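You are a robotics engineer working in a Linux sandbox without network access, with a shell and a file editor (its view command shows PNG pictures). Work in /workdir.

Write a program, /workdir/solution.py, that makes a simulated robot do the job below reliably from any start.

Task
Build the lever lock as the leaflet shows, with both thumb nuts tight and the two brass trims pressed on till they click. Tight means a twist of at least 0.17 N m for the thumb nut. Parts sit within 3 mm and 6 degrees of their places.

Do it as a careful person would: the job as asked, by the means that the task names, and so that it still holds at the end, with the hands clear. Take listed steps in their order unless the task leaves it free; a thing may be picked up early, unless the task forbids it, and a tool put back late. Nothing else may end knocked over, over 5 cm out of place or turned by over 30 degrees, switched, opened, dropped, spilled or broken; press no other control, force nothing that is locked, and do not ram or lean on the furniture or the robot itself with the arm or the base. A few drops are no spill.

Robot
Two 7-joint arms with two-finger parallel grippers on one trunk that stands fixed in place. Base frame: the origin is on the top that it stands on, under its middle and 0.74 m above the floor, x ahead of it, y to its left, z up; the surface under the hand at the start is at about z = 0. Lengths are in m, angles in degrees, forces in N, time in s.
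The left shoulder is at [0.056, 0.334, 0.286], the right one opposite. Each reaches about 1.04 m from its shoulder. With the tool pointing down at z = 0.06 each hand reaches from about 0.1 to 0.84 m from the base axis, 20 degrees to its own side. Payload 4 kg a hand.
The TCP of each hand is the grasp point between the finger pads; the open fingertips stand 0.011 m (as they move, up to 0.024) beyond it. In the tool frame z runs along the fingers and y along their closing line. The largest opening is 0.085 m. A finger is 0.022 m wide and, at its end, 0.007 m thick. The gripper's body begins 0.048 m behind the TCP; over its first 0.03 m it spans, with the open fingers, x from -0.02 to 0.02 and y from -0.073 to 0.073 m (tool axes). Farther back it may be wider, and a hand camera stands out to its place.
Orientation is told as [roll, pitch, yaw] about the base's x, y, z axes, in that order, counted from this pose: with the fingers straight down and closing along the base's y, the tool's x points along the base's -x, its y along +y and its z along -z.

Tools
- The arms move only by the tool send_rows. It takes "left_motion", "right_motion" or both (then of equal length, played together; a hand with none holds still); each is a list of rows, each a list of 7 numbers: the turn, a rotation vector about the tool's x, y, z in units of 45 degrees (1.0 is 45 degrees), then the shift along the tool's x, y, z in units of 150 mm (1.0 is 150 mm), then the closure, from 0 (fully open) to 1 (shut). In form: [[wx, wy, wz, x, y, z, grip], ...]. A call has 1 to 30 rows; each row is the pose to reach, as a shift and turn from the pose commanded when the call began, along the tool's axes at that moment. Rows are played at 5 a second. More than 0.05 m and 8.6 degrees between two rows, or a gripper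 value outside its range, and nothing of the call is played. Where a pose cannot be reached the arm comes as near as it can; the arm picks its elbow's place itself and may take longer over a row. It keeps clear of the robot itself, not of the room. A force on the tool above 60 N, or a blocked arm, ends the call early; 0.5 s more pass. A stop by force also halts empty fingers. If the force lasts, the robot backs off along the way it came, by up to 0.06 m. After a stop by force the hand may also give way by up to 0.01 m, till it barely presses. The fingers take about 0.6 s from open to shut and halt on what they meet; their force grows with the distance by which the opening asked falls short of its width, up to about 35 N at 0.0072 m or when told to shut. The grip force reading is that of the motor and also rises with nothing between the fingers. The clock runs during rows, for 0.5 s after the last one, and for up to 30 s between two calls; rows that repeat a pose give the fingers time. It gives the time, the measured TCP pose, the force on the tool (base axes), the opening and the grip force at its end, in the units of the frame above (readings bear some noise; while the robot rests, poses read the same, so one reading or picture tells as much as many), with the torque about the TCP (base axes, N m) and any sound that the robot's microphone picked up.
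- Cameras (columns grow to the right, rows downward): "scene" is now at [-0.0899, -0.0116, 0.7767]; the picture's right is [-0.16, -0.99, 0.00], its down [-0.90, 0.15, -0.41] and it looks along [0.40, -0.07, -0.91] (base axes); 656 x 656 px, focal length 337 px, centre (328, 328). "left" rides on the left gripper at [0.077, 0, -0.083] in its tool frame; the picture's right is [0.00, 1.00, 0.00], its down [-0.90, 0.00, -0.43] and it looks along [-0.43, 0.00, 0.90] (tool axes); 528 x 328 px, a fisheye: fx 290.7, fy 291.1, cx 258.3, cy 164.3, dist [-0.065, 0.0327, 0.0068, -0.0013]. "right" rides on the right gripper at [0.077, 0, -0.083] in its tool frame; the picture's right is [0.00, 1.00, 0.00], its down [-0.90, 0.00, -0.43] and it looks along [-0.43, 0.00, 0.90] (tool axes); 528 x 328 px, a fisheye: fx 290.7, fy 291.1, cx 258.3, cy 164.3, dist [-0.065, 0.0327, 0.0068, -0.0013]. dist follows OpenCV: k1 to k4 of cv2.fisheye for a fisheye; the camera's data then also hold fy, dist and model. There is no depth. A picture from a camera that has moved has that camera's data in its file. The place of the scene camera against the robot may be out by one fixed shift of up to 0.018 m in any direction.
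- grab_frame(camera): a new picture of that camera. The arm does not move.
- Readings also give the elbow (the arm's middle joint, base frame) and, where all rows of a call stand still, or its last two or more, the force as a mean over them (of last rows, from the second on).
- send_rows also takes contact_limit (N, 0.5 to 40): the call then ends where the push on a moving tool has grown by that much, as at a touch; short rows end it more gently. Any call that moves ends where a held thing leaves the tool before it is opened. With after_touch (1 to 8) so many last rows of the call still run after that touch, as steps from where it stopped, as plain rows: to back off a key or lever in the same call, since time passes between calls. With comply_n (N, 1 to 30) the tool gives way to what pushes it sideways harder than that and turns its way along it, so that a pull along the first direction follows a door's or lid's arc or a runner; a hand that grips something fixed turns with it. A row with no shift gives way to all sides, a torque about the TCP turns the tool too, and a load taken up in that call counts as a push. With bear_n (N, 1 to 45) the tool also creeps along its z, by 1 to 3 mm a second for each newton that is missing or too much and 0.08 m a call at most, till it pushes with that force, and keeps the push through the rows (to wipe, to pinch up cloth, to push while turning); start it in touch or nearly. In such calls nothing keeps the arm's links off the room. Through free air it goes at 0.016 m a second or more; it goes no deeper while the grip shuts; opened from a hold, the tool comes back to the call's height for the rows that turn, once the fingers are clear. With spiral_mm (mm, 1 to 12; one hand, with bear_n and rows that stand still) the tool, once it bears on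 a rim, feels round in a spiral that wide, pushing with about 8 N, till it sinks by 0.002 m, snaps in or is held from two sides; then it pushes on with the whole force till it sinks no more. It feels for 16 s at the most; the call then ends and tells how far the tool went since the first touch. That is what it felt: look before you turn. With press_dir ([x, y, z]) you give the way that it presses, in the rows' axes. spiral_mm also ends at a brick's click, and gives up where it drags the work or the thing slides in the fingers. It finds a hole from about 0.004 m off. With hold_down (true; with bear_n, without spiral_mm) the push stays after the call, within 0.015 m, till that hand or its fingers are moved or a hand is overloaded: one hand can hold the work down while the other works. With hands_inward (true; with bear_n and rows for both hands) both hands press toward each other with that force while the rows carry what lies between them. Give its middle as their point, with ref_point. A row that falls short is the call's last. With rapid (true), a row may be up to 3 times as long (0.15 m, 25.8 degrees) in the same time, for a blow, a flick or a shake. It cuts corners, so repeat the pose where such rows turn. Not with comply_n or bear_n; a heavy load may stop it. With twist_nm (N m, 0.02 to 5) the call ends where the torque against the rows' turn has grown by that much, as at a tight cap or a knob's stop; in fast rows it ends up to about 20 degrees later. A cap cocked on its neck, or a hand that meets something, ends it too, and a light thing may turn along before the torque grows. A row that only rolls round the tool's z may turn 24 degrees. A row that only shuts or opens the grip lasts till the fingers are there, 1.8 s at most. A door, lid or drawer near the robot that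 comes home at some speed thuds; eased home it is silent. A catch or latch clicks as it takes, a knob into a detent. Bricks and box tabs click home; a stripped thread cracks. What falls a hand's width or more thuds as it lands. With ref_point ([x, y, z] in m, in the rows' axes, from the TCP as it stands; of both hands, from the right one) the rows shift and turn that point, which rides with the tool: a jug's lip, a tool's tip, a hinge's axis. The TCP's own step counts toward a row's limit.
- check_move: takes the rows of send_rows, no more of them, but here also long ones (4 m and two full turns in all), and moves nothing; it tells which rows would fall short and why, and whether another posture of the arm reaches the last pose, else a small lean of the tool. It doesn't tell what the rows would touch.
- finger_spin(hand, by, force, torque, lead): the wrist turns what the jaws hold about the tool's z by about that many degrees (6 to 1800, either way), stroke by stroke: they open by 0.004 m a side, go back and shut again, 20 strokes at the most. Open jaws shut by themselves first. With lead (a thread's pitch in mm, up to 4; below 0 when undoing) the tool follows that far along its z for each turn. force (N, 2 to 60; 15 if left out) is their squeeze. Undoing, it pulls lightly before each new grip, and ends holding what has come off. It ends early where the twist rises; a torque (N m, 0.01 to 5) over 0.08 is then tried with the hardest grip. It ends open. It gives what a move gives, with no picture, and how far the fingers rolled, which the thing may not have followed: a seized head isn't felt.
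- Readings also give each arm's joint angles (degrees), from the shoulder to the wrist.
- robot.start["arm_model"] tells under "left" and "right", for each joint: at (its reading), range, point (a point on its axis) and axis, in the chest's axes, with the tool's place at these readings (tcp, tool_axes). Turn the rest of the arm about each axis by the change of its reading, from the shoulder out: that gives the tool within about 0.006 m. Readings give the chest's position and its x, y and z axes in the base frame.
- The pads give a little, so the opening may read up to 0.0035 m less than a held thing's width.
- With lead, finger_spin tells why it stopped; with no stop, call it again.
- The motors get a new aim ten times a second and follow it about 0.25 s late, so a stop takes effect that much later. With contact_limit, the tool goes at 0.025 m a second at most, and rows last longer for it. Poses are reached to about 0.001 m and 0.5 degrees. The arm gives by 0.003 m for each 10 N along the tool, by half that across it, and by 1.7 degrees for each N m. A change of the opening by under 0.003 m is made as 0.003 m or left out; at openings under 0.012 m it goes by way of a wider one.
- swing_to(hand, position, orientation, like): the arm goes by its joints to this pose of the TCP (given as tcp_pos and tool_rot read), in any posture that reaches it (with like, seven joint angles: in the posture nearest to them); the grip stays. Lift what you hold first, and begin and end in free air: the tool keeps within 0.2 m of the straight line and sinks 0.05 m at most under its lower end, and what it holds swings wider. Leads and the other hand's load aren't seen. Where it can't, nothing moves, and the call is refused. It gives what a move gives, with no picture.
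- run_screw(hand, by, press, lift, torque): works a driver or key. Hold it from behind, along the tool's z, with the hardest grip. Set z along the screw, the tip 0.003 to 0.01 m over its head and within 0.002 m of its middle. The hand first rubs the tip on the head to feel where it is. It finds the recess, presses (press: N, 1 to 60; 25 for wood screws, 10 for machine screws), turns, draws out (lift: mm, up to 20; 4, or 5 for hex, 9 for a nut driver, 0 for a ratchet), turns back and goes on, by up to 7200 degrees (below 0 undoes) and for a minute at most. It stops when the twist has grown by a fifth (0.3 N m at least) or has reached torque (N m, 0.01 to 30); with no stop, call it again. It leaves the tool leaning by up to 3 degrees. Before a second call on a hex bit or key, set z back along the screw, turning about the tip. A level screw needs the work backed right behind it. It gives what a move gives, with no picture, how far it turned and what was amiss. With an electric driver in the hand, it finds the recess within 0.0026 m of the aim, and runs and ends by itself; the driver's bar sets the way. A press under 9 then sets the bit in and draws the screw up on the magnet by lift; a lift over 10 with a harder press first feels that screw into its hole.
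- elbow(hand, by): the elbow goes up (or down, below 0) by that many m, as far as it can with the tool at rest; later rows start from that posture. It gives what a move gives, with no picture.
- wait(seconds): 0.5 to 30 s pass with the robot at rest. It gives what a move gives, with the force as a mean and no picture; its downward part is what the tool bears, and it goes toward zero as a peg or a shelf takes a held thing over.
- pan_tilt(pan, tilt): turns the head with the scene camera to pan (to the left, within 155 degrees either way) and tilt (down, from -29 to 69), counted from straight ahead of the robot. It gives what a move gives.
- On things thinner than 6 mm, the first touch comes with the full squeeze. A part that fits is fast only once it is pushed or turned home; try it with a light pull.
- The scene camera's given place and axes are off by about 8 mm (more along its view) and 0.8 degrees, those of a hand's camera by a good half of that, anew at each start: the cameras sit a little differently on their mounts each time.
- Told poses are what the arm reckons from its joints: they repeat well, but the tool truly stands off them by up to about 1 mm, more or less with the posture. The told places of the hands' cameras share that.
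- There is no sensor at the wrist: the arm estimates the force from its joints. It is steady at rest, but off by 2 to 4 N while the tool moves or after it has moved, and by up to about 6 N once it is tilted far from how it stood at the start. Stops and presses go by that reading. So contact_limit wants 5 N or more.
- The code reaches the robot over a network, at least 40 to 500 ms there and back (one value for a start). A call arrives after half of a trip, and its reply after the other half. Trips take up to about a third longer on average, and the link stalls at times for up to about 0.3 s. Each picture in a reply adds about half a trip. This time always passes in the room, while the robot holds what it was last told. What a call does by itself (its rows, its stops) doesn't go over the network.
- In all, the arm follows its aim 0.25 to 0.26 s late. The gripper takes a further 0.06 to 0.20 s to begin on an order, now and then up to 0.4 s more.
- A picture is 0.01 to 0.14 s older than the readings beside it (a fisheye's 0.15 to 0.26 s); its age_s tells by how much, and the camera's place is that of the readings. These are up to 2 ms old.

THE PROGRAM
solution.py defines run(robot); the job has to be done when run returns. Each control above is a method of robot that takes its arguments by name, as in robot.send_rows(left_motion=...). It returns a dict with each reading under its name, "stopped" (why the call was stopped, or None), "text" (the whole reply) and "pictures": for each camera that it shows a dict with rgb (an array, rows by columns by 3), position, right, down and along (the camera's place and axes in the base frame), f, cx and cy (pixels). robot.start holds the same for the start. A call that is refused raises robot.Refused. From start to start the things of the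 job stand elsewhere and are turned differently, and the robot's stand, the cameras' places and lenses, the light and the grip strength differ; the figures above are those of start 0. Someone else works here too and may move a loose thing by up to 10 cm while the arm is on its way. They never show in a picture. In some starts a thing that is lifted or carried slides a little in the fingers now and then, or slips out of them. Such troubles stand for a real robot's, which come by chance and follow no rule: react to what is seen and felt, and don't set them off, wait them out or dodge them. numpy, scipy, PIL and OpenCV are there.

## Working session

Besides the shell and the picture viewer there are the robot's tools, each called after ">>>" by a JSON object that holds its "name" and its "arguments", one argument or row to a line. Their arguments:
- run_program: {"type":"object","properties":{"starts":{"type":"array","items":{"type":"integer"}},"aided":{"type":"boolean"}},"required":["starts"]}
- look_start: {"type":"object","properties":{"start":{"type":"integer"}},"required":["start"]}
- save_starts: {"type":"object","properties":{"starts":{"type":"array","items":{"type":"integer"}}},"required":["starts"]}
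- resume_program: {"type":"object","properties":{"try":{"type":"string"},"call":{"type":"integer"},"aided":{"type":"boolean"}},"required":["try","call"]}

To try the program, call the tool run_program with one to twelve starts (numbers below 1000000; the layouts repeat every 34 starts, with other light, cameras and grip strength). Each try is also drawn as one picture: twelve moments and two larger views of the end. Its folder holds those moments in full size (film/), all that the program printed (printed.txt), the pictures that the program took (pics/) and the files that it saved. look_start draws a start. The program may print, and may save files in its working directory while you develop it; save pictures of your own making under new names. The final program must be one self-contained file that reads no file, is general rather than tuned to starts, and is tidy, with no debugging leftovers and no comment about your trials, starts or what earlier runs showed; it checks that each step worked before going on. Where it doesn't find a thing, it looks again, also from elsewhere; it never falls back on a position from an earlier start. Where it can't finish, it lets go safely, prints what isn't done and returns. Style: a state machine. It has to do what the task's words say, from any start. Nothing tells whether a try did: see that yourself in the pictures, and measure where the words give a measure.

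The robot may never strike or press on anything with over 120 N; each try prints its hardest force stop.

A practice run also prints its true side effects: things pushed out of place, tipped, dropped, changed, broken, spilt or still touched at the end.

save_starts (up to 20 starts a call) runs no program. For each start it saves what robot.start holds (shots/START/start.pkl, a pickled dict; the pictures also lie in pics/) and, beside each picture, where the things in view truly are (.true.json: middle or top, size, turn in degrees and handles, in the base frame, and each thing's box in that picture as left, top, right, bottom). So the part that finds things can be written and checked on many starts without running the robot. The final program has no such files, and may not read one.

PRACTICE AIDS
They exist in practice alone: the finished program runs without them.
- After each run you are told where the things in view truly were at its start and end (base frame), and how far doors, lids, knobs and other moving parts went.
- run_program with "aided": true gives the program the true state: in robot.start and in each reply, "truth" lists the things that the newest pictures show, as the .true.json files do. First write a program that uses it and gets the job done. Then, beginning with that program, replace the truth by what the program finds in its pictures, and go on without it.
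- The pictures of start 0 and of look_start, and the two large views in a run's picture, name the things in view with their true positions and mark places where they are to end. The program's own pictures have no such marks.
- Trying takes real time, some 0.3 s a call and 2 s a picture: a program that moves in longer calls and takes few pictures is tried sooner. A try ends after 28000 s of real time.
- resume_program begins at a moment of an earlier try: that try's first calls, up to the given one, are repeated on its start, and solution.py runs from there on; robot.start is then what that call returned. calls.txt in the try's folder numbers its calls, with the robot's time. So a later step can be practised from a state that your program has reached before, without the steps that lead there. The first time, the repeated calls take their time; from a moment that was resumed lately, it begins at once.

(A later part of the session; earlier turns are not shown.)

```bash
cd /workdir && ls -la . src dev && cat build.sh && wc -l src/*
```

```text
.:
total 124
drwxr-xr-x  9 agent agent  4096 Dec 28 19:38 .
drwxr-xr-x 22 root  root   4096 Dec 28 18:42 ..
-rwxr-xr-x  1 agent agent   236 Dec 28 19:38 build.sh
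drwxr-xr-x  3 agent agent  4096 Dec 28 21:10 dev
-rw-r--r--  1 agent agent   685 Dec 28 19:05 mont.py
drwxr-xr-x  2 agent agent  4096 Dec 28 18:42 pics
drwxr-xr-x 45 agent agent  4096 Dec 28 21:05 runs
drwxr-xr-x 36 agent agent  4096 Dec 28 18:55 shots
-rw-r--r--  1 agent agent   475 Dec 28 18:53 show.py
-rw-r--r--  1 agent agent 71470 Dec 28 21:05 solution.py
drwxr-xr-x  2 agent agent  4096 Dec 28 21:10 src
drwxr-xr-x  3 agent agent  4096 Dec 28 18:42 start0
drwxr-xr-x  2 agent agent  4096 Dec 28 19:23 v

dev:
total 300
drwxr-xr-x 3 agent agent   4096 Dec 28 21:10 .
drwxr-xr-x 9 agent agent   4096 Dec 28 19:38 ..
-rw-r--r-- 1 agent agent   3376 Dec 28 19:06 ba0.py
-rw-r--r-- 1 agent agent   5792 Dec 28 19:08 ba1.py
-rw-r--r-- 1 agent agent   2658 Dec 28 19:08 ba2.py
-rw-r--r-- 1 agent agent   1874 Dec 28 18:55 base0.py
drwxr-xr-x 2 agent agent   4096 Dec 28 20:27 bench
-rw-r--r-- 1 agent agent   1698 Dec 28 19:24 bot.py
-rw-r--r-- 1 agent agent   1110 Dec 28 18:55 cam.py
-rw-r--r-- 1 agent agent   4812 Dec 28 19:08 case0.pkl
-rw-r--r-- 1 agent agent   9659 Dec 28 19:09 case1.pkl
-rw-r--r-- 1 agent agent   5630 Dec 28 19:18 cases.pkl
-rw-r--r-- 1 agent agent 172151 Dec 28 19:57 col0.pkl
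-rw-r--r-- 1 agent agent   2143 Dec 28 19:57 col0.py
-rw-r--r-- 1 agent agent   1335 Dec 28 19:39 fake.py
-rw-r--r-- 1 agent agent   2371 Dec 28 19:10 fing.py
-rw-r--r-- 1 agent agent   1536 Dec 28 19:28 fing2.py
-rw-r--r-- 1 agent agent    467 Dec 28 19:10 parts0.py
-rw-r--r-- 1 agent agent   6329 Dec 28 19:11 parts1.py
-rw-r--r-- 1 agent agent   1389 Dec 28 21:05 r_prof.py
-rw-r--r-- 1 agent agent   1530 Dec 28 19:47 r_survey.py
-rw-r--r-- 1 agent agent   1078 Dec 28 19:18 scene0.py
-rw-r--r-- 1 agent agent   1300 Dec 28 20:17 t_find.py
-rw-r--r-- 1 agent agent   1706 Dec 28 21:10 t_plan.py
-rw-r--r-- 1 agent agent    727 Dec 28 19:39 t_survey.py
-rw-r--r-- 1 agent agent   4330 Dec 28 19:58 tools.py

src:
total 104
drwxr-xr-x 2 agent agent  4096 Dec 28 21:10 .
drwxr-xr-x 9 agent agent  4096 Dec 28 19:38 ..
-rw-r--r-- 1 agent agent  7872 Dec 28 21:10 10_geometry.py
-rw-r--r-- 1 agent agent  4459 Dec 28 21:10 20_shapes.py
-rw-r--r-- 1 agent agent  8234 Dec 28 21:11 25_parts.py
-rw-r--r-- 1 agent agent 16286 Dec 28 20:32 30_pictures.py
-rw-r--r-- 1 agent agent 13055 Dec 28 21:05 40_finding.py
-rw-r--r-- 1 agent agent 11530 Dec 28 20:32 50_limb.py
-rw-r--r-- 1 agent agent  6311 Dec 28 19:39 60_arm.py
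-rw-r--r-- 1 agent agent  3317 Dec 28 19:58 65_views.py
-rw-r--r-- 1 agent agent  8536 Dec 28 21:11 70_planning.py
#!/bin/bash
# build.sh [extra dev file] : concatenates src into solution.py
cat /workdir/src/[1-8]*.py "$@" > /workdir/solution.py
python -c "import ast,sys; ast.parse(open('/workdir/solution.py').read())" && wc -l /workdir/solution.py
  198 src/10_geometry.py
   95 src/20_shapes.py
  147 src/25_parts.py
  296 src/30_pictures.py
  236 src/40_finding.py
  217 src/50_limb.py
  142 src/60_arm.py
   62 src/65_views.py
  159 src/70_planning.py
 1552 total
```

```bash
cd /workdir && cat src/10_geometry.py src/20_shapes.py src/25_parts.py
```

```text
import collections
import functools
import heapq
import itertools
import time

import cv2
import numpy as np
from scipy.ndimage import percentile_filter
from scipy.spatial import Delaunay
from scipy.spatial.distance import cdist
from scipy.spatial.transform import Rotation

# ----------------------------------------------------------------------------------------------
# Poses (4 x 4 matrices; lengths in mm, angles in degrees)
# ----------------------------------------------------------------------------------------------

UP = np.array([0.0, 0.0, 1.0])
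NO_LOAD = np.zeros((0, 4))


def shift(x=0.0, y=0.0, z=0.0):
    pose = np.eye(4)
    pose[:3, 3] = x, y, z
    return pose


def turn(x=0.0, y=0.0, z=0.0):
    """The pose that turns by this rotation vector."""
    pose = np.eye(4)
    pose[:3, :3] = cv2.Rodrigues(np.radians(np.array([x, y, z], float)))[0]
    return pose


def planar(x, y, z=0.0, yaw=0.0):
    return shift(x, y, z) @ turn(z=yaw)


def nudge(step):
    """The pose of six numbers: a shift, then a rotation vector."""
    return shift(*step[:3]) @ turn(*step[3:])


def inverse(pose):
    back = np.eye(4)
    back[:3, :3] = pose[:3, :3].T
    back[:3, 3] = -pose[:3, :3].T @ pose[:3, 3]
    return back


def apply(pose, points):
    return np.asarray(points, float) @ pose[:3, :3].T + pose[:3, 3]


def rotation_vector(pose):
    return Rotation.from_matrix(pose[:3, :3]).as_rotvec(degrees=True)


def yaw_of(pose):
    return float(np.degrees(np.arctan2(pose[1, 0] - pose[0, 1], pose[0, 0] + pose[1, 1])))


def tilt_of(pose):
    return float(np.degrees(np.arccos(np.clip(pose[2, 2], -1, 1))))


def wrap(angle, period=360.0):
    return (angle + period / 2) % period - period / 2


def length(vectors):
    return np.linalg.norm(vectors, axis=-1)


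def unit(vectors):
    return vectors / (length(vectors)[..., None] + 1e-12)


# ----------------------------------------------------------------------------------------------
# Solids: their edges for fitting to pictures, their volume for hiding and for collisions
# ----------------------------------------------------------------------------------------------

def arc(x, y, radius, start=0.0, end=360.0, radius_y=None):
    whole = end - start == 360
    count = max(3, int(abs(end - start) / 10) + (0 if whole else 1))
    angles = np.radians(np.linspace(start, end, count, endpoint=not whole))
    return np.c_[x + radius * np.cos(angles), y + (radius_y or radius) * np.sin(angles)]


def rectangle(x0, x1, y0, y1):
    return np.array([[x0, y0], [x1, y0], [x1, y1], [x0, y1]], float)


def rounded(x0, x1, y0, y1, radius):
    return np.r_[arc(x1 - radius, y1 - radius, radius, 0, 90), arc(x0 + radius, y1 - radius, radius, 90, 180),
                 arc(x0 + radius, y0 + radius, radius, 180, 270), arc(x1 - radius, y0 + radius, radius, 270, 360)]


def prism(outline, z0, z1, hole=False):
    """A solid is a stack of anticlockwise outlines, and whether it is cut away."""
    outline = np.asarray(outline, float)
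    return [np.c_[outline, np.full(len(outline), z)] for z in (z0, z1)], hole


def block(x0, x1, y0, y1, z0, z1, hole=False):
    return prism(rectangle(x0, x1, y0, y1), z0, z1, hole)


def lathe(x, y, profile, hole=False):
    return [np.c_[arc(x, y, radius), np.full(36, z)] for radius, z in profile], hole


def disc(x, y, radius, z0, z1, hole=False):
    return lathe(x, y, [(radius, z0), (radius, z1)], hole)


class Shape:
    CELL = 0.5

    def __init__(self, *solids, spacing=1.2, pose=np.eye(4)):
        """The solids are drawn in axes of their own, which `pose` puts into the shape's."""
        self.solids, self.drawn = solids, inverse(pose)
        parts = [self._edges(rings, hole, spacing) for rings, hole in solids]
        points, tangents, faces = (np.concatenate(a) for a in zip(*parts))
        self.low, self.high = points.min(0), points.max(0)
        self.points, self.tangents, self.faces = apply(pose, points), tangents @ pose[:3, :3].T, faces @ pose[:3, :3].T
        self.crease = np.sum(faces[:, 0] * faces[:, 1], 1) < 0.8
        self._grid = None

    @staticmethod
    def _edges(rings, hole, spacing):
        """Points along all edges, with the edge's direction and its two faces' normals."""
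        rings = np.array(rings)
        ahead = np.roll(rings, -1, 1)
        sides = unit(np.cross(ahead[1:] - rings[:-1], rings[1:] - ahead[:-1]))
        sides *= -1 if hole else 1
        caps = np.broadcast_to(UP, (1, *rings.shape[1:]))
        bands = np.concatenate([-caps, sides, caps])
        start = np.concatenate([rings, rings[:-1]]).reshape(-1, 3)
        end = np.concatenate([ahead, rings[1:]]).reshape(-1, 3)
        faces = np.stack([np.concatenate([bands[:-1], sides]).reshape(-1, 3),
                          np.concatenate([bands[1:], np.roll(sides, 1, 1)]).reshape(-1, 3)], 1)
        counts = np.maximum(1, np.round(length(end - start) / spacing + 0.013)).astype(int)
        edge = np.repeat(np.arange(len(counts)), counts)
        share = (np.arange(len(edge)) - (np.cumsum(counts) - counts)[edge] + 0.5) / counts[edge]
        return start[edge] + (end - start)[edge] * share[:, None], unit(end - start)[edge], faces[edge]

    @property
    def grid(self):
        """Occupied cells, indexed z, y, x, with a free border."""
        if self._grid is None:
            size = np.ceil((self.high - self.low) / self.CELL).astype(int) + 5
            grid = np.zeros(size[::-1], np.uint8)
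            for rings, hole in self.solids:
                heights = [ring[0, 2] for ring in rings]
                for layer in range(size[2]):
                    z = self.low[2] + (layer - 2) * self.CELL
                    if heights[0] <= z <= heights[-1]:
                        at = np.interp(z, heights, np.arange(len(rings)))
                        k = min(int(at), len(rings) - 2)
                        ring = rings[k] + (rings[k + 1] - rings[k]) * (at - k)
                        cells = ((ring[:, :2] - self.low[:2]) / self.CELL + 2) * 16
                        cv2.fillPoly(grid[layer], [np.round(cells).astype(np.int32)], int(not hole), shift=4)
            cross = cv2.getStructuringElement(cv2.MORPH_CROSS, (3, 3))
            self._grid = np.array([cv2.erode(layer, cross) for layer in grid], bool)
        return self._grid

    def contains(self, points):
        return self._contains(apply(self.drawn, points))

    def _contains(self, points):
        grid = self.grid
        cells = ((points - self.low) / self.CELL + 2.5).astype(int)
        cells = np.clip(cells, 0, np.array(grid.shape[::-1]) - 1)
        return grid[cells[..., 2], cells[..., 1], cells[..., 0]]

    def hides(self, points, eye):
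        """Which points (own axes) this shape hides from the eye."""
        points, eye = apply(self.drawn, points), apply(self.drawn, eye)
        way = unit(eye - points)
        with np.errstate(divide="ignore", invalid="ignore"):
            a, b = (self.low - points) / way, (self.high - points) / way
        near = np.maximum(np.nanmax(np.minimum(a, b), 1), 0.9)
        far = np.minimum(np.nanmin(np.maximum(a, b), 1), length(eye - points))
        hidden = np.zeros(len(points), bool)
        hit = np.flatnonzero(near < far)
        if len(hit):
            steps = near[hit, None] + (far - near)[hit, None] * np.linspace(0, 1, 32) ** 1.5
            hidden[hit] = self._contains(points[hit, None] + way[hit, None] * steps[..., None]).any(1)
        return hidden

    def visible(self, eye):
        """Indices of the edge points that show from the eye, and which of them are outlines."""
        facing = np.einsum("nkj,nj->nk", self.faces, eye - self.points) > 0
        outline = facing[:, 0] != facing[:, 1]
        index = np.flatnonzero(outline | (self.crease & facing[:, 0]))
        index = index[~self.hides(self.points[index], eye)]
        return index, outline[index]


# ----------------------------------------------------------------------------------------------
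# The gripper, in the tool's axes
# ----------------------------------------------------------------------------------------------

WIDE = 85.2
DOWN = turn(y=180)
CAMERA_MOUNT = shift(77, 0, -83) @ turn(y=-25.5) @ turn(z=90)


def tip_depth(opening):
    """How far the fingertips stand beyond the TCP; they swing on links 57.5 mm long."""
    return np.sqrt(57.5 ** 2 - (opening / 2 - 5.7) ** 2) - 33.3


def finger_poses(tool, opening):
    return [tool @ turn(z=side) @ shift(0, opening / 2, tip_depth(opening)) for side in (0, 180)]


# One finger, from the middle of its pad's end, a little larger than life: what it may hide.
FINGER = Shape(block(-12, 12, -0.8, 8.5, -39, 1), block(-9, 9, 8, 14.5, -42, -4),
               block(-21, 21, -8, 35, -62, -37), spacing=5)


# The same finger and the rest of the hand as they are: what they may touch.
FINGER_BODY = Shape(block(-8, 8, 0, 3.7, -3, 0), block(-8, 8, 3.7, 7.5, -3, 0), block(-11, 11, 0, 7.5, -38, -3),
                    block(-7.5, 7.5, 7.5, 13.5, -40, -6), block(-19.5, 19.5, -4, 33, -60, -40), spacing=3)
HAND_BODY = Shape(block(-20, 20, -45, 45, -60, -49), block(-20, 20, -8, 8, -60, -49), disc(0, 0, 38, -133, -70),
                  block(30, 99, -14, 14, -115, -83), block(-56, -30, -17, 17, -121, -83),
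                  block(30, 84, -46, 46, -175, -132), spacing=8)


@functools.cache
def hand_points(*openings):
    """Points on the hand, with its fingers at each of these openings."""
    fingers = [apply(pose, FINGER_BODY.points) for opening in openings for pose in finger_poses(np.eye(4), opening)]
    return np.concatenate([HAND_BODY.points, *fingers])


def open_pads():
    """The rubber and metal layers of both pads with the gripper wide open."""
    half = np.array([(9.45, -28.15), (11, -26.6), (11, 7.6), (7.8, 10.8)])
    outline = np.r_[half, half[::-1] * (-1, 1)]
    layers = [(42.8, 44.45), (44.45, 49.4), (-44.45, -42.8), (-49.4, -44.45)]
    return Shape(*(prism(outline, *layer) for layer in layers), spacing=0.8, pose=turn(x=90))


PADS = open_pads()
PAD_ROOTS = Shape(block(-13, 8, -55, 55, -36, -26), spacing=5)


# ----------------------------------------------------------------------------------------------
# The lock's case. Its axes: x along the long side, y from the keyhole's wall toward the latch.
# ----------------------------------------------------------------------------------------------

FLOOR, RIM, STUD_TOP, PLATE = 22.5, 46.8, 60.3, 3.9
PIVOT, SPINDLE, KEYHOLE = (-8, -8), (28, -8), (-22, -34)
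STUDS = (-56, -40), (60, 12)


def pin(x, y, radius, top):
    return lathe(x, y, [(radius, FLOOR), (radius, top - 1.5), (radius - 1, top)])


def ring(x, y, inner, outer, z0, z1):
    return disc(x, y, outer, z0, z1), disc(x, y, inner, z0, z1, hole=True)


def keyhole(radius, slot, reach):
    start = np.degrees(np.arcsin(slot / radius))
    return np.r_[arc(0, 0, radius, start - 90, 270 - start), [(-slot, -reach), (slot, -reach)]]


CASE = Shape(
    prism(rounded(-86, 86, -74, 74, 3), 0.6, 17.8),
    block(-80, 80, -60, 60, 17.8, FLOOR),
    prism([(-80, -60), (80, -60), (80, -38.1), (76.15, -38.1), (76.15, -56.15), (-76.15, -56.15),
           (-76.15, -22.9), (-80, -22.9)], FLOOR, RIM),
    prism([(80, -26), (80, 60), (-80, 60), (-80, 46), (-76.15, 46), (-76.15, 56.15), (76.15, 56.15),
           (76.15, -26)], FLOOR, RIM),
    block(-80, -76.15, 7, 24.1, FLOOR, RIM),
    *ring(*SPINDLE, 11.4, 14.5, FLOOR, 25.5), *ring(*KEYHOLE, 9.35, 12.3, FLOOR, 25.1),
    block(-23.45, -20.55, -43.3, -39.05, FLOOR, 25.1),
    pin(*PIVOT, 3.45, 47), pin(14.35, 6.8, 2, 34), pin(26.05, 12, 2, 34),
    *(pin(x, y, 3.05, STUD_TOP) for x, y in STUDS),
    block(-35.8, -26.2, 39.8, 45, FLOOR, 30.5), block(-35.8, -26.2, 25.2, 30.3, FLOOR, 30.5),
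    block(15.2, 21.3, 39.9, 45.8, FLOOR, 30.6), block(30.7, 33.4, 29.2, 40.8, FLOOR, 25.7),
    block(66.8, 76.15, 27.2, 42.8, FLOOR, 35.4),
    *(block(x - 2.2, x + 2.2, y - 1.3, y + 1.3, FLOOR, 28) for x in (37.5, 62.6) for y in (26.7, 43.5)),
    *(disc(x, y, 3.35, 17.8, 19.3) for x in (-76.45, 76.45) for y in (-67.2, 67.2)),
    disc(30, -44.1, 3.35, FLOOR, 23.7), disc(-66.2, 15.9, 3.35, FLOOR, 23.7),
    spacing=1.5)
CASE_OUTLINE = Shape(block(-86, 86, -74, 74, 0, 17.8), block(-80, 80, -60, 60, 17.8, RIM),
                     block(-76, 76, -56, 56, FLOOR, RIM, hole=True), spacing=5)


# ----------------------------------------------------------------------------------------------
# The kit's parts, each in axes of its own with z up as it sits in the lock
# ----------------------------------------------------------------------------------------------

class Kind:
    """A kind of part.

    `grips` are (point 5 mm up the pads, closing direction, width, cost); `twins` are the turns that leave
    the part looking the same; `rests` are its attitudes on the bench, the usual one first; `drop` is
    how far over its seat it is let go, where the fingers cannot follow it down."""

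    def __init__(self, name, colour, shape, grips, turns=1, flip=None, rests=(), drop=0.0):
        self.name, self.colour, self.shape, self.grips, self.turns, self.drop = name, colour, shape, grips, turns, drop
        self.middle = (shape.points.min(0) + shape.points.max(0)) / 2
        self.radius = float(length(shape.points - self.middle).max())
        self.twins = [turn(z=360 / turns * k) for k in range(turns)]
        if flip:
            over = shift(z=self.middle[2]) @ turn(*flip) @ shift(z=-self.middle[2])
            self.twins += [over @ twin for twin in self.twins]
        self.rests = [self.resting(attitude) for attitude in (np.eye(4), *rests)]

    def resting(self, attitude):
        """The pose in this attitude with the middle over the origin and the lowest point at z = 0."""
        x, y, _ = apply(attitude, self.middle)
        return shift(-x, -y, -apply(attitude, self.shape.points)[:, 2].min()) @ attitude


def pinches(x, y, heights, yaw, width, cost=0.0):
    """Grips at one place; each one higher up holds less of the part and costs more."""
    return [((x, y, z), yaw, width, cost + 0.6 * k) for k, z in enumerate(heights)]


def lever(name, notch, gate):
    outline = np.r_[[(-50.9, 12.9), (-50.9, -12.9), (-25, -12.9), (-19, notch), (-9, notch), (-3.5, -12.9), (0, -12.9)],
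                    arc(0, 0, 12, -70, 70), [(0, 12.9)]]
    window = [(-40, -4.3), (-32, -4.3), (-32, gate - 2), (-25, gate - 2), (-25, -4.3), (-17, -4.3),
              (-17, 4.3), (-25, 4.3), (-25, gate + 2), (-32, gate + 2), (-32, 4.3), (-40, 4.3)]
    shape = Shape(prism(outline, 0, LEVER), disc(0, 0, 3.95, 0, LEVER, hole=True), prism(window, 0, LEVER, hole=True))
    return Kind(f"{name} lever", name, shape, pinches(-36, 0, (2, 3.5, 5), 90, 26), rests=[turn(x=180)], drop=2.5)


LEVER = 4.0
ROUND = 24
ON_SIDE = [turn(x=90), turn(x=-90)]
LEVERS = [lever("red", -11.2, 1.4), lever("blue", -8.1, -2.05), lever("yellow", -10.1, 0.4),
          lever("green", -11.8, 2.25), lever("purple", -8.8, -0.75)]
SPRING = Kind(
    "spring", "coil", Shape(disc(0, 0, 6.4, -16, 16), pose=shift(z=6.4) @ turn(y=90)),
    [grip for x in (0, 4, -4, 7, -7) for grip in pinches(x, 0, (5.6, 7, 8.5), 90, 12.8, abs(x) / 8)] + pinches(0, 0, (6, 8), 0, 32, 3),
    turns=2, drop=3)
LATCH = Kind(
    "latch bolt", "brass",
    Shape(prism([(-63.4, 9.9), (-51.1, -9.9), (-30.4, -9.9), (-30.4, 9.9)], 0, 17.9),
          block(-30.4, 53.9, -3.9, 3.9, 0, 15.8), block(53.9, 61.9, -17.7, 9.8, 0, 15.8)),
    [grip for x in (-6, 8, 22) for grip in pinches(x, 0, (7, 10, 13), 90, 8, abs(x + 4) / 20)], rests=[turn(x=180)])
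SNIB = Kind(
    "snib", "orange",
    Shape(block(-16.8, -2.7, -8.9, 8.9, 0, 20), block(-2.7, 2.7, -5, 5, 0, 20), block(2.7, 11.1, -10.8, 10.8, 0, 20)),
    pinches(-2.85, 0, (9, 12, 15), 0, 28) + pinches(6, 0, (9, 12, 15), 90, 21.6, 3), flip=(180, 0, 0), rests=ON_SIDE)
FOLLOWER = Kind(
    "follower", "black",
    Shape(disc(0, 0, 10.9, 0, 22), block(-4.5, 4.5, -4.5, 4.5, 0, 22, hole=True),
          prism(apply(turn(z=114), np.c_[rectangle(10.3, 31, -3.45, 3.45), np.zeros(4)])[:, :2], 6.4, 16.2)),
    [grip for yaw in (24, 4, 44, -16, 64) for grip in pinches(0, 0, (11, 14, 17), yaw, 21.8, abs(yaw - 24) / 40)],
    rests=[turn(x=180)])
DEAD_BOLT = Kind(
    "dead bolt", "steel",
    Shape(block(-87, -54, -13.9, 13.9, 0, 17.6), block(-54, 12.2, -12, 12, 0, 3.8), disc(0, 0, 3.85, 0, 3.8, hole=True),
          block(-37.9, -33.2, -2.8, 2.8, 3.8, 24.8)),
    pinches(-56, 0, (8, 11, 14), 90, 28) + pinches(-54, 0, (8, 11, 14), 90, 28, 0.5) + pinches(-85, 0, (8, 11, 14), 90, 28, 2))
SLEEVE = Kind(
    "sleeve", "white", Shape(*ring(0, 0, 3.5, 7.15, 0, 24.7)), pinches(0, 0, (13, 16, 19, 21), 90, 14.3),
    turns=ROUND, flip=(180, 0, 0), rests=[turn(y=90)], drop=10)
BARREL = Kind(
    "key barrel", "brass",
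    Shape(prism(np.r_[arc(0, 0, 8.9, -75.4, 255.4), arc(0, 0, 4, 235.8, -55.8)], 0, 22)),
    [grip for yaw in (0, 20, -20, 40, -40) for grip in pinches(0, 0, (11, 14, 17), yaw, 17.8, abs(yaw) / 40)],
    flip=(0, 180, 0))
COVER = Kind(
    "clear plate", None,
    Shape(block(-79.4, 79.4, -59.4, 59.4, 0, PLATE), block(-76.4, 76.4, -56.4, 56.4, PLATE - 0.01, PLATE, hole=True),
          block(-36, 5.2, 5.2, 19, PLATE, 16.5), *ring(*SPINDLE, 17.4, 19.7, PLATE, 4.5),
          prism(arc(-22, -38.1, 14.5, radius_y=19.55), PLATE, 4.5),
          prism(arc(-22, -38.1, 12.55, radius_y=17.6), PLATE, 4.5, hole=True),
          disc(*SPINDLE, 6.85, PLATE - 0.01, PLATE, hole=True),
          *(disc(x, y, 3.46, PLATE - 0.01, PLATE, hole=True) for x, y in STUDS), spacing=2),
    pinches(-6, 12.1, (9.5, 11.5, 13), 90, 13.8) + pinches(-15.4, 12.1, (9.5, 11.5, 13), 0, 41.2, 2))
NUT = Kind(
    "thumb nut", "brass", Shape(disc(0, 0, 9, 0, 3), disc(0, 0, 11.6, 3, 13), disc(0, 0, 3.2, 0, 13, hole=True)),
    pinches(0, 0, (6.5, 8.5, 10), 90, 23.4), turns=ROUND)
ROUND_TRIM = Kind(
    "round trim", "brass", Shape(*ring(0, 0, 6.8, 16.4, 0, 7.7)), pinches(0, 0, (5.5, 6.5, 7.5), 90, 33), turns=ROUND)
OVAL_TRIM = Kind(
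    "oval trim", "brass",
    Shape(prism(arc(0, -4.05, 12, radius_y=17), 0, 7.7), prism(keyhole(4.45, 2.8, 13.9), 0, 7.7, hole=True)),
    pinches(0, -4.05, (5.5, 6.5, 7.5), 0, 24) + pinches(0, -4.05, (5.5, 6.5, 7.5), 90, 34, 3))
KEY = Kind(
    "key", "steel",
    Shape(prism(arc(0, 59.1, 15.8, radius_y=12.7), -2.4, 2.4), prism(arc(0, 61.7, 8, radius_y=5.7), -2.4, 2.4, hole=True),
          block(-3.2, 3.2, 0, 46.6, -2.2, 2.2), block(-13, -3.2, 1, 21, -1.8, 1.8), pose=turn(z=90) @ turn(x=90)),
    pinches(0, 0, (53, 56), 0, 4.8))
KNOB = Kind(
    "knob", "white",
    Shape(block(-3.5, 3.5, -3.5, 3.5, 0, 34.6),
          lathe(0, 0, [(10, 34.6), (10, 37.5), (6.3, 39), (6.3, 46.8), (13.5, 49.8), (17.2, 53.8), (18.1, 58.8),
                       (17, 63.8), (14, 66.8), (9, 68)])),
    [grip for yaw in range(0, 90, 15) for grip in pinches(0, 0, (55, 57), yaw, 36, min(yaw, 90 - yaw) / 90)],
    turns=4, rests=[turn(y=76), turn(y=180)])

BOARD = 8.0
LEVER_BOARD = Kind(
    "lever board", None,
    Shape(block(-137, 137, -50, 50, 0, BOARD),
          *(block(x - 28, x + 28, y - 8, y + 8, BOARD, 16) for x, y in ((-94, -28), (0, -28), (94, -28), (-94, 28), (0, 28))),
          *(disc(x, y, 1.8, BOARD, 14) for x in (82, 106) for y in (20, 36)), spacing=4), [])
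KEY_BOARD = Kind(
    "key board", None,
    Shape(block(-30, 91, -83, 28, 0, BOARD), block(-14, 14, -17.5, 14.5, BOARD, 33),
          block(47, 75, -14, 14, BOARD, 33), block(57, 65, -4, 4, BOARD, 33, hole=True),
          disc(0, -61, 2.8, BOARD, 18), disc(61, -61, 2.8, BOARD, 18), spacing=2.5), [])
BOARDS = [LEVER_BOARD, KEY_BOARD]
KEY_STAND = shift(z=BOARD)


# ----------------------------------------------------------------------------------------------
# The leaflet: the parts in their order, with their places in the case's axes
# ----------------------------------------------------------------------------------------------

LID = RIM + PLATE
STEPS = [
    (SPRING, planar(50.1, 35, FLOOR)),
    (LATCH, planar(-32, 35, FLOOR)),
    (SNIB, planar(78, -32, FLOOR)),
    (FOLLOWER, planar(*SPINDLE, FLOOR)),
    (DEAD_BOLT, planar(*PIVOT, FLOOR)),
    *((kind, planar(*PIVOT, FLOOR + 3.8 + LEVER * layer)) for layer, kind in enumerate(LEVERS)),
    *((SLEEVE, planar(*stud, FLOOR)) for stud in STUDS),
    (BARREL, planar(*KEYHOLE, FLOOR)),
    (COVER, planar(0, 0, RIM)),
    *((NUT, planar(*stud, LID)) for stud in STUDS),
    (OVAL_TRIM, planar(*KEYHOLE, LID)),
    (ROUND_TRIM, planar(*SPINDLE, LID)),
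    (KEY, planar(*KEYHOLE, FLOOR)),
    (KNOB, planar(*SPINDLE, FLOOR + 1.3)),
]
```

```bash
cd /workdir && cat src/30_pictures.py
```

```text
# ----------------------------------------------------------------------------------------------
# Pictures, and fitting shapes to their edges
# ----------------------------------------------------------------------------------------------

GAMMA = 2.2

# For each colour: the hue's middle and half-width, where saturation and brightness fade in and out,
# and the contrast with its surroundings that a thing of this colour shows.
COLOURS = {
    "brass": (57, 23, (0.04, 0.09, 2, 3), (25, 50, 300, 301), 0.22),
    "orange": (11, 11, (0.25, 0.38, 2, 3), (70, 110, 300, 301), 0.3),
    "red": (1, 12, (0.5, 0.65, 2, 3), (50, 80, 300, 301), 0.1),
    "blue": (212, 14, (0.55, 0.72, 2, 3), (70, 100, 300, 301), 0.1),
    "yellow": (47, 11, (0.45, 0.65, 2, 3), (70, 110, 300, 301), 0.1),
    "green": (145, 22, (0.4, 0.6, 2, 3), (45, 70, 300, 301), 0.1),
    "purple": (280, 25, (0.3, 0.5, 2, 3), (45, 70, 300, 301), 0.1),
    "white": (0, 360, (-1, 0, 0.2, 0.33), (70, 110, 300, 301), 0.25),
    "steel": (0, 360, (-1, 0, 0.2, 0.36), (40, 70, 300, 301), 0.25),
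    "black": (0, 360, (-1, 0, 2, 3), (-1, 0, 70, 110), 0.3),
    "coil": (0, 360, (-1, 0, 0.25, 0.42), (40, 70, 300, 301), 0.18),
}


class Picture:
    """One frame with its camera; `pose` is the camera's place as far as it is known."""

    def __init__(self, data, camera, tool=None, opening=WIDE):
        self.camera, self.tool, self.opening = camera, tool, opening
        self.fingers = [] if tool is None else [(FINGER, pose) for pose in finger_poses(tool, opening)]
        self.rgb = np.asarray(data["rgb"])
        self.image = self.rgb.astype(np.float32)
        self.focal = np.array([data["f"], data.get("fy", data["f"])], float)
        self.centre = np.array([data["cx"], data["cy"]], float)
        self.fisheye = np.array(data["dist"], float) if data.get("model") == "fisheye" else None
        axes = np.array([data["right"], data["down"], data["along"]], float).T
        self.told = shift(*np.array(data["position"], float) * 1000)
        self.told[:3, :3] = Rotation.from_matrix(axes).as_matrix()
        self.pose = self.told.copy()
        self.balls, self.tints = NO_LOAD, {}

    @property
    def eye(self):
        return self.pose[:3, 3]

    @property
    def grain(self):
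        """How many mm of the bench under the camera a pixel spans."""
        return self.eye[2] / self.focal[0]

    def _bend(self, angle):
        k, square = self.fisheye, angle * angle
        return 1 + square * (k[0] + square * (k[1] + square * (k[2] + square * k[3])))

    def pixels(self, local):
        """Pixels of points given in the camera's axes."""
        if self.fisheye is None:
            return local[..., :2] / np.maximum(local[..., 2:], 1e-3) * self.focal + self.centre
        off = length(local[..., :2]) + 1e-9
        angle = np.minimum(np.arctan2(off, local[..., 2]), 1.5)
        return local[..., :2] * (angle * self._bend(angle) / off)[..., None] * self.focal + self.centre

    def project(self, points):
        return self.pixels(apply(inverse(self.pose), points))

    def inside(self, pixels, border=2):
        size = np.array(self.rgb.shape[1::-1])
        return np.all((pixels >= border) & (pixels <= size - 1 - border), -1)

    def sample(self, pixels):
        flat = pixels.reshape(-1, pixels.shape[-2], 2).astype(np.float32)
        colours = cv2.remap(self.image, flat, None, cv2.INTER_LINEAR, borderMode=cv2.BORDER_REPLICATE)
        return colours.reshape(*pixels.shape[:-1], 3)

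    def visible(self, shape, pose, others=()):
        """Indices of the shape's edge points in plain sight, and which of them are outlines."""
        index, outline = shape.visible(apply(inverse(pose), self.eye))
        shown = self.shows(apply(pose, shape.points[index]), others)
        return index[shown], outline[shown]

    def shows(self, points, others=()):
        """Which points are in the picture and hidden neither by the fingers nor by the other shapes."""
        shown = self.inside(self.project(points), 3)
        for other, place in (*self.fingers, *others):
            back = inverse(place)
            shown[shown] = ~other.hides(apply(back, points[shown]), apply(back, self.eye))
        return shown

    def normals(self, points, tangents):
        pixels = self.project(points)
        along = unit(self.project(points + 0.1 * tangents) - pixels)
        return pixels, np.c_[along[:, 1], -along[:, 0]]

    def edges_near(self, pixels, normals, reach):
        """For each pixel, the signed distance to the likeliest edge across it, and its strength."""
        half = int(2 * (2 * reach + 1.5))
        steps = np.arange(-half, half + 1) / 2
        line = pixels[:, None] + normals[:, None] * steps[:, None]
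        side = np.c_[-normals[:, 1], normals[:, 0]][:, None]
        colours = (self.sample(line) + self.sample(line + side) + self.sample(line - side)) / 3
        light = 255 * (colours / 255) ** GAMMA
        slope = light[:, 2:] - light[:, :-2] + 0.5 * np.pad(light[:, 4:] - light[:, :-4], ((0, 0), (1, 1), (0, 0)))
        strength = length(slope) / 2
        before, here, after = strength[:, :-2], strength[:, 1:-1], strength[:, 2:]
        level = colours[:, 2:-2].max(2) + 10
        plain = here * np.sqrt(128 / (level + 20)) / (GAMMA * (level / 255) ** (GAMMA - 1))
        steps = steps[2:-2]
        worth = np.where((here >= before) & (here > after), plain, 0) * np.exp(-0.5 * (steps / reach) ** 2)
        pick = np.arange(len(pixels)), worth.argmax(1)
        a, b, c = before[pick], here[pick], after[pick]
        offset = steps[pick[1]] + 0.25 * (a - c) / np.minimum(a - 2 * b + c, -1e-6)
        return offset, np.where(worth[pick] > 0, plain[pick], 0)

    def edge_field(self):
        """Each pixel's edge direction as a doubled angle, of length 0 (flat) to 1 (a clear edge)."""
        smooth = cv2.GaussianBlur(self.image, (0, 0), 0.6)
        gx, gy = (cv2.Sobel(smooth, cv2.CV_32F, *order, scale=0.125) for order in ((1, 0), (0, 1)))
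        xx, yy, xy = (gx * gx).sum(2), (gy * gy).sum(2), (gx * gy).sum(2)
        faint = 0.3 * (smooth.max(2) + 30)
        return np.dstack([xx - yy, 2 * xy]) / (xx + yy + faint)[..., None]

    def tint(self, colour):
        """For each pixel, from 0 to 1, how well it fits a small thing of this colour."""
        if colour not in self.tints:
            image = self._wires[0] if colour == "coil" else self._smooth
            hue, saturation, value = cv2.split(cv2.cvtColor(image, cv2.COLOR_RGB2HSV))
            middle, width, vivid, bright, stands_out = COLOURS[colour]
            wood = hue[(hue > 15) & (hue < 38) & (saturation > 0.25)]
            if colour == "brass":
                middle += (np.median(wood) if len(wood) > 0.03 * hue.size else 25) - 29
            tint = np.clip(0.5 + (width - np.abs(wrap(hue - middle))) / 5, 0, 1)
            tint *= np.interp(saturation, vivid, (0, 1, 1, 0)) * np.interp(value, bright, (0, 1, 1, 0))
            contrast = np.interp((self._darkness if colour == "black" else self._contrast) / stands_out, (0.5, 1), (0, 1))
            if colour == "coil":
                contrast = np.maximum(self._wires[1], np.interp(self.grain, (0.7, 1), (0, 0.7)) * contrast)
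            self.tints[colour] = (tint * contrast).astype(np.float32)
        return self.tints[colour]

    def _smooth(self):
        return cv2.GaussianBlur(self.image, (0, 0), 0.7)

    def _contrast(self):
        """How much each pixel differs from the most similar ground near it."""
        ground = np.log(cv2.medianBlur(self.rgb, 2 * min(int(38 / self.grain), 70) + 1) + np.float32(15))
        own, reach = np.log(self._smooth + 15), int(14 / self.grain)
        return np.min([length(own - np.roll(ground, step, (0, 1))) for step in itertools.product((-reach, reach), repeat=2)], 0)

    def _darkness(self):
        """How much darker each pixel is than the darker ground near it."""
        light = self._smooth.mean(2) + 15
        ground = percentile_filter(light[::8, ::8], 25, min(int(11 / self.grain), 20))
        return np.log(cv2.resize(ground, light.shape[::-1]) / light)

    def _wires(self):
        """The colour of fine bright lines, and from 0 to 1 how clearly they alternate with dark ones."""
        reach = int(2.2 / self.grain + 0.9)
        kernel = cv2.getStructuringElement(cv2.MORPH_ELLIPSE, (2 * reach + 1, 2 * reach + 1))
        bright, dark = (cv2.morphologyEx(self.image, way, kernel) for way in (cv2.MORPH_CLOSE, cv2.MORPH_OPEN))
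        above, below = (cv2.GaussianBlur(a.mean(2), (0, 0), 0.6 * reach) for a in (bright - self.image, self.image - dark))
        return bright, np.interp(np.minimum(above, below) / (self.image.mean(2) + 60), (0.018, 0.035), (0, 1))

    def levelled(self):
        """The picture as a coarser camera at the same place would take it looking straight down."""
        grain, half = 2.5, 160
        level = Picture({"rgb": np.zeros((2 * half, 2 * half, 3), np.uint8), "f": self.eye[2] / grain, "cx": half, "cy": half,
                         "right": (1, 0, 0), "down": (0, -1, 0), "along": -UP, "position": self.eye / 1000}, self.camera)
        pixels = self.project(level.on_plane(np.dstack(np.mgrid[:2 * half, :2 * half][::-1]).astype(float), 0))
        level.image = self.sample(pixels)
        level.edge_field *= self.inside(pixels, 4)[..., None]
        return level

    def silhouette(self, shape, pose, corner=(0, 0), size=None):
        """A mask of the shape, in the whole picture or in a window of it."""
        mask = np.zeros(self.rgb.shape[:2] if size is None else size[::-1], np.uint8)
        for rings, hole in shape.solids:
            rings = np.round((self.project(apply(pose @ inverse(shape.drawn), rings)) - corner) * 16).astype(np.int32)
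            if hole:
                cv2.fillPoly(mask, [rings[-1]], 0, shift=4)
                continue
            ahead = np.roll(rings, -1, 1)
            for polygon in (*rings, *np.stack([rings[:-1], ahead[:-1], ahead[1:], rings[1:]], 2).reshape(-1, 4, 2)):
                cv2.fillPoly(mask, [polygon], 1, shift=4)
        return mask

    def on_plane(self, pixels, z):
        """Where the rays through these pixels meet the level plane at height z."""
        rays = np.concatenate([(pixels - self.centre) / self.focal, np.ones_like(pixels[..., :1])], -1)
        if self.fisheye is not None:
            angle = bent = length(rays[..., :2]) + 1e-9
            for _ in range(6):
                angle = bent / self._bend(angle)
            rays[..., 2] = bent / np.tan(angle)
        rays = rays @ self.pose[:3, :3].T
        return self.eye + rays * ((z - self.eye[2]) / np.minimum(rays[..., 2], -1e-3))[..., None]


def edge_equations(picture, shape, pose, frame, index, reach):
    """Normal equations for the small motion, in `frame`, that lays the shape's edges on the picture's."""
    points = apply(pose, shape.points[index])
    pixels, normals = picture.normals(points, shape.tangents[index] @ pose[:3, :3].T)
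    offset, strength = picture.edges_near(pixels, normals, reach)
    weight = np.clip(strength / 15, 0, 1) ** 2 / (1 + (offset / (0.4 * reach)) ** 2) ** 2
    pull = np.sum((picture.project(points + 0.01 * frame[:3, :3].T[:, None]) - pixels) * normals, 2).T / 0.01
    slopes = np.c_[pull, np.radians(np.cross(apply(inverse(frame), points), pull))]
    weight *= min(1.0, 150 / len(index)) / (0.5 * reach) ** 2
    return slopes.T @ (slopes * weight[:, None]), slopes.T @ (weight * offset)


def fit(pictures, shape, pose, spread, frame=None, others=(), reaches=(3, 2, 1.4, 1, 1)):
    """Fits the pose to the pictures' edges; it may stray by about `spread` along and round the axes of `frame`."""
    frame = shift(*pose[:3, 3]) if frame is None else frame
    prior = np.diag(1 / np.maximum(spread, 1e-3) ** 2)
    held, total = inverse(frame) @ pose, np.zeros(6)
    for count, reach in enumerate(reaches):
        if count % 3 == 0:
            shown = [picture.visible(shape, pose, others)[0] for picture in pictures]
        matrix, pull = prior.copy(), -prior @ total
        for picture, index in zip(pictures, shown):
            if len(index) > 5:
                more, harder = edge_equations(picture, shape, pose, frame @ shift(*total[:3]), index, reach)
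                matrix, pull = matrix + more, pull + harder
        total += np.linalg.solve(matrix, pull)
        pose = frame @ nudge(total) @ held
    return pose


def agreement(picture, shape, pose, others=()):
    """The share of the shape's visible edges that the picture bears out; 0 if too few are in sight."""
    index, outline = picture.visible(shape, pose, others)
    if len(index) < 12:
        return 0.0
    pixels, normals = picture.normals(apply(pose, shape.points[index]), shape.tangents[index] @ pose[:3, :3].T)
    offset, strength = picture.edges_near(pixels, normals, 1.0)
    good = np.clip(strength / 12, 0, 1) * np.exp(-0.5 * (offset / 0.7) ** 2)
    return float(np.average(good, weights=np.where(outline, 1.0, 0.4)))


def match(picture, shape, poses, radius, tint=None):
    """Slides the shape in each pose over the picture, by up to `radius` mm; gives scores and poses, best first.

    `tint` tells for each pixel, from 0 to 1, how well it fits the shape's colour."""
    layers = picture.edge_field if tint is None else np.dstack([picture.edge_field, tint])
    found = []
    for pose in poses:
        eye = apply(inverse(pose), picture.eye)
        index, outline = shape.visible(eye)
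        pixels, normals = picture.normals(apply(pose, shape.points[index]), shape.tangents[index] @ pose[:3, :3].T)
        middle = apply(pose, shape.points.mean(0))
        scale = picture.focal[0] / length(middle - picture.eye)
        slide, rim = int(radius * scale) + 1, max(2, int(2.5 * scale))
        corner = np.floor(pixels.min(0)).astype(int) - rim - 1
        size = np.ceil(pixels.max(0)).astype(int) - corner + rim + 2
        if size.max() > 2 * layers.shape[1]:
            continue
        weights = np.where(outline, 1.0, 0.4)
        doubled = np.c_[normals[:, 0] ** 2 - normals[:, 1] ** 2, 2 * normals[:, 0] * normals[:, 1]]
        template = np.zeros((size[1], size[0], layers.shape[2]), np.float32)
        cells = np.round(pixels - corner).astype(int)
        np.add.at(template[..., :2], (cells[:, 1], cells[:, 0]), doubled * (weights / weights.sum())[:, None])
        if tint is not None:
            body = picture.silhouette(shape, pose, corner, size)
            around = cv2.dilate(body, np.ones((2 * rim + 1, 2 * rim + 1), np.uint8)) - body
            template[..., 2] = 0.7 * body / body.sum() - 0.5 * around / around.sum()
        origin = np.float32([[1, 0, slide - corner[0]], [0, 1, slide - corner[1]]])
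        window = cv2.warpAffine(layers, origin, tuple(map(int, size + 2 * slide)), flags=cv2.INTER_NEAREST)
        _, score, _, best = cv2.minMaxLoc(cv2.matchTemplate(window, template, cv2.TM_CCORR))
        moved = picture.on_plane(picture.project(middle) + best - slide, middle[2])
        found.append((score, shift(*(moved - middle)) @ pose))
    return sorted(found, key=lambda item: -item[0])


def measure_mount(frames, guess=None):
    """The hand camera's place in the tool's axes, from frames that show the wide open pads; and the fit's worth."""
    pictures = [Picture(frame, "hand") for frame in frames]
    camera = DOWN @ CAMERA_MOUNT
    for picture in pictures:
        picture.pose = camera
    if guess is None:
        grid = itertools.product((-6, -2, 2, 6), (-6, -2, 2, 6), range(-15, 16, 2))
        starts = [tool for _, tool in match(pictures[0], PADS, [shift(*camera[:3, :3] @ p) @ DOWN for p in grid], 3)[:5]]
    else:
        starts = [camera @ inverse(guess)]
    fits = []
    for tool in starts:
        roots = [(PAD_ROOTS, tool)]
        tool = fit(pictures, PADS, tool, [5, 5, 5, 1, 1, 1], others=roots, reaches=(3, 2, 2, 1.4, 1, 1, 1, 1, 1))
        fits.append((np.mean([agreement(picture, PADS, tool, roots) for picture in pictures]), tool))
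    worth, tool = max(fits, key=lambda item: item[0])
    return inverse(tool) @ camera, worth
```

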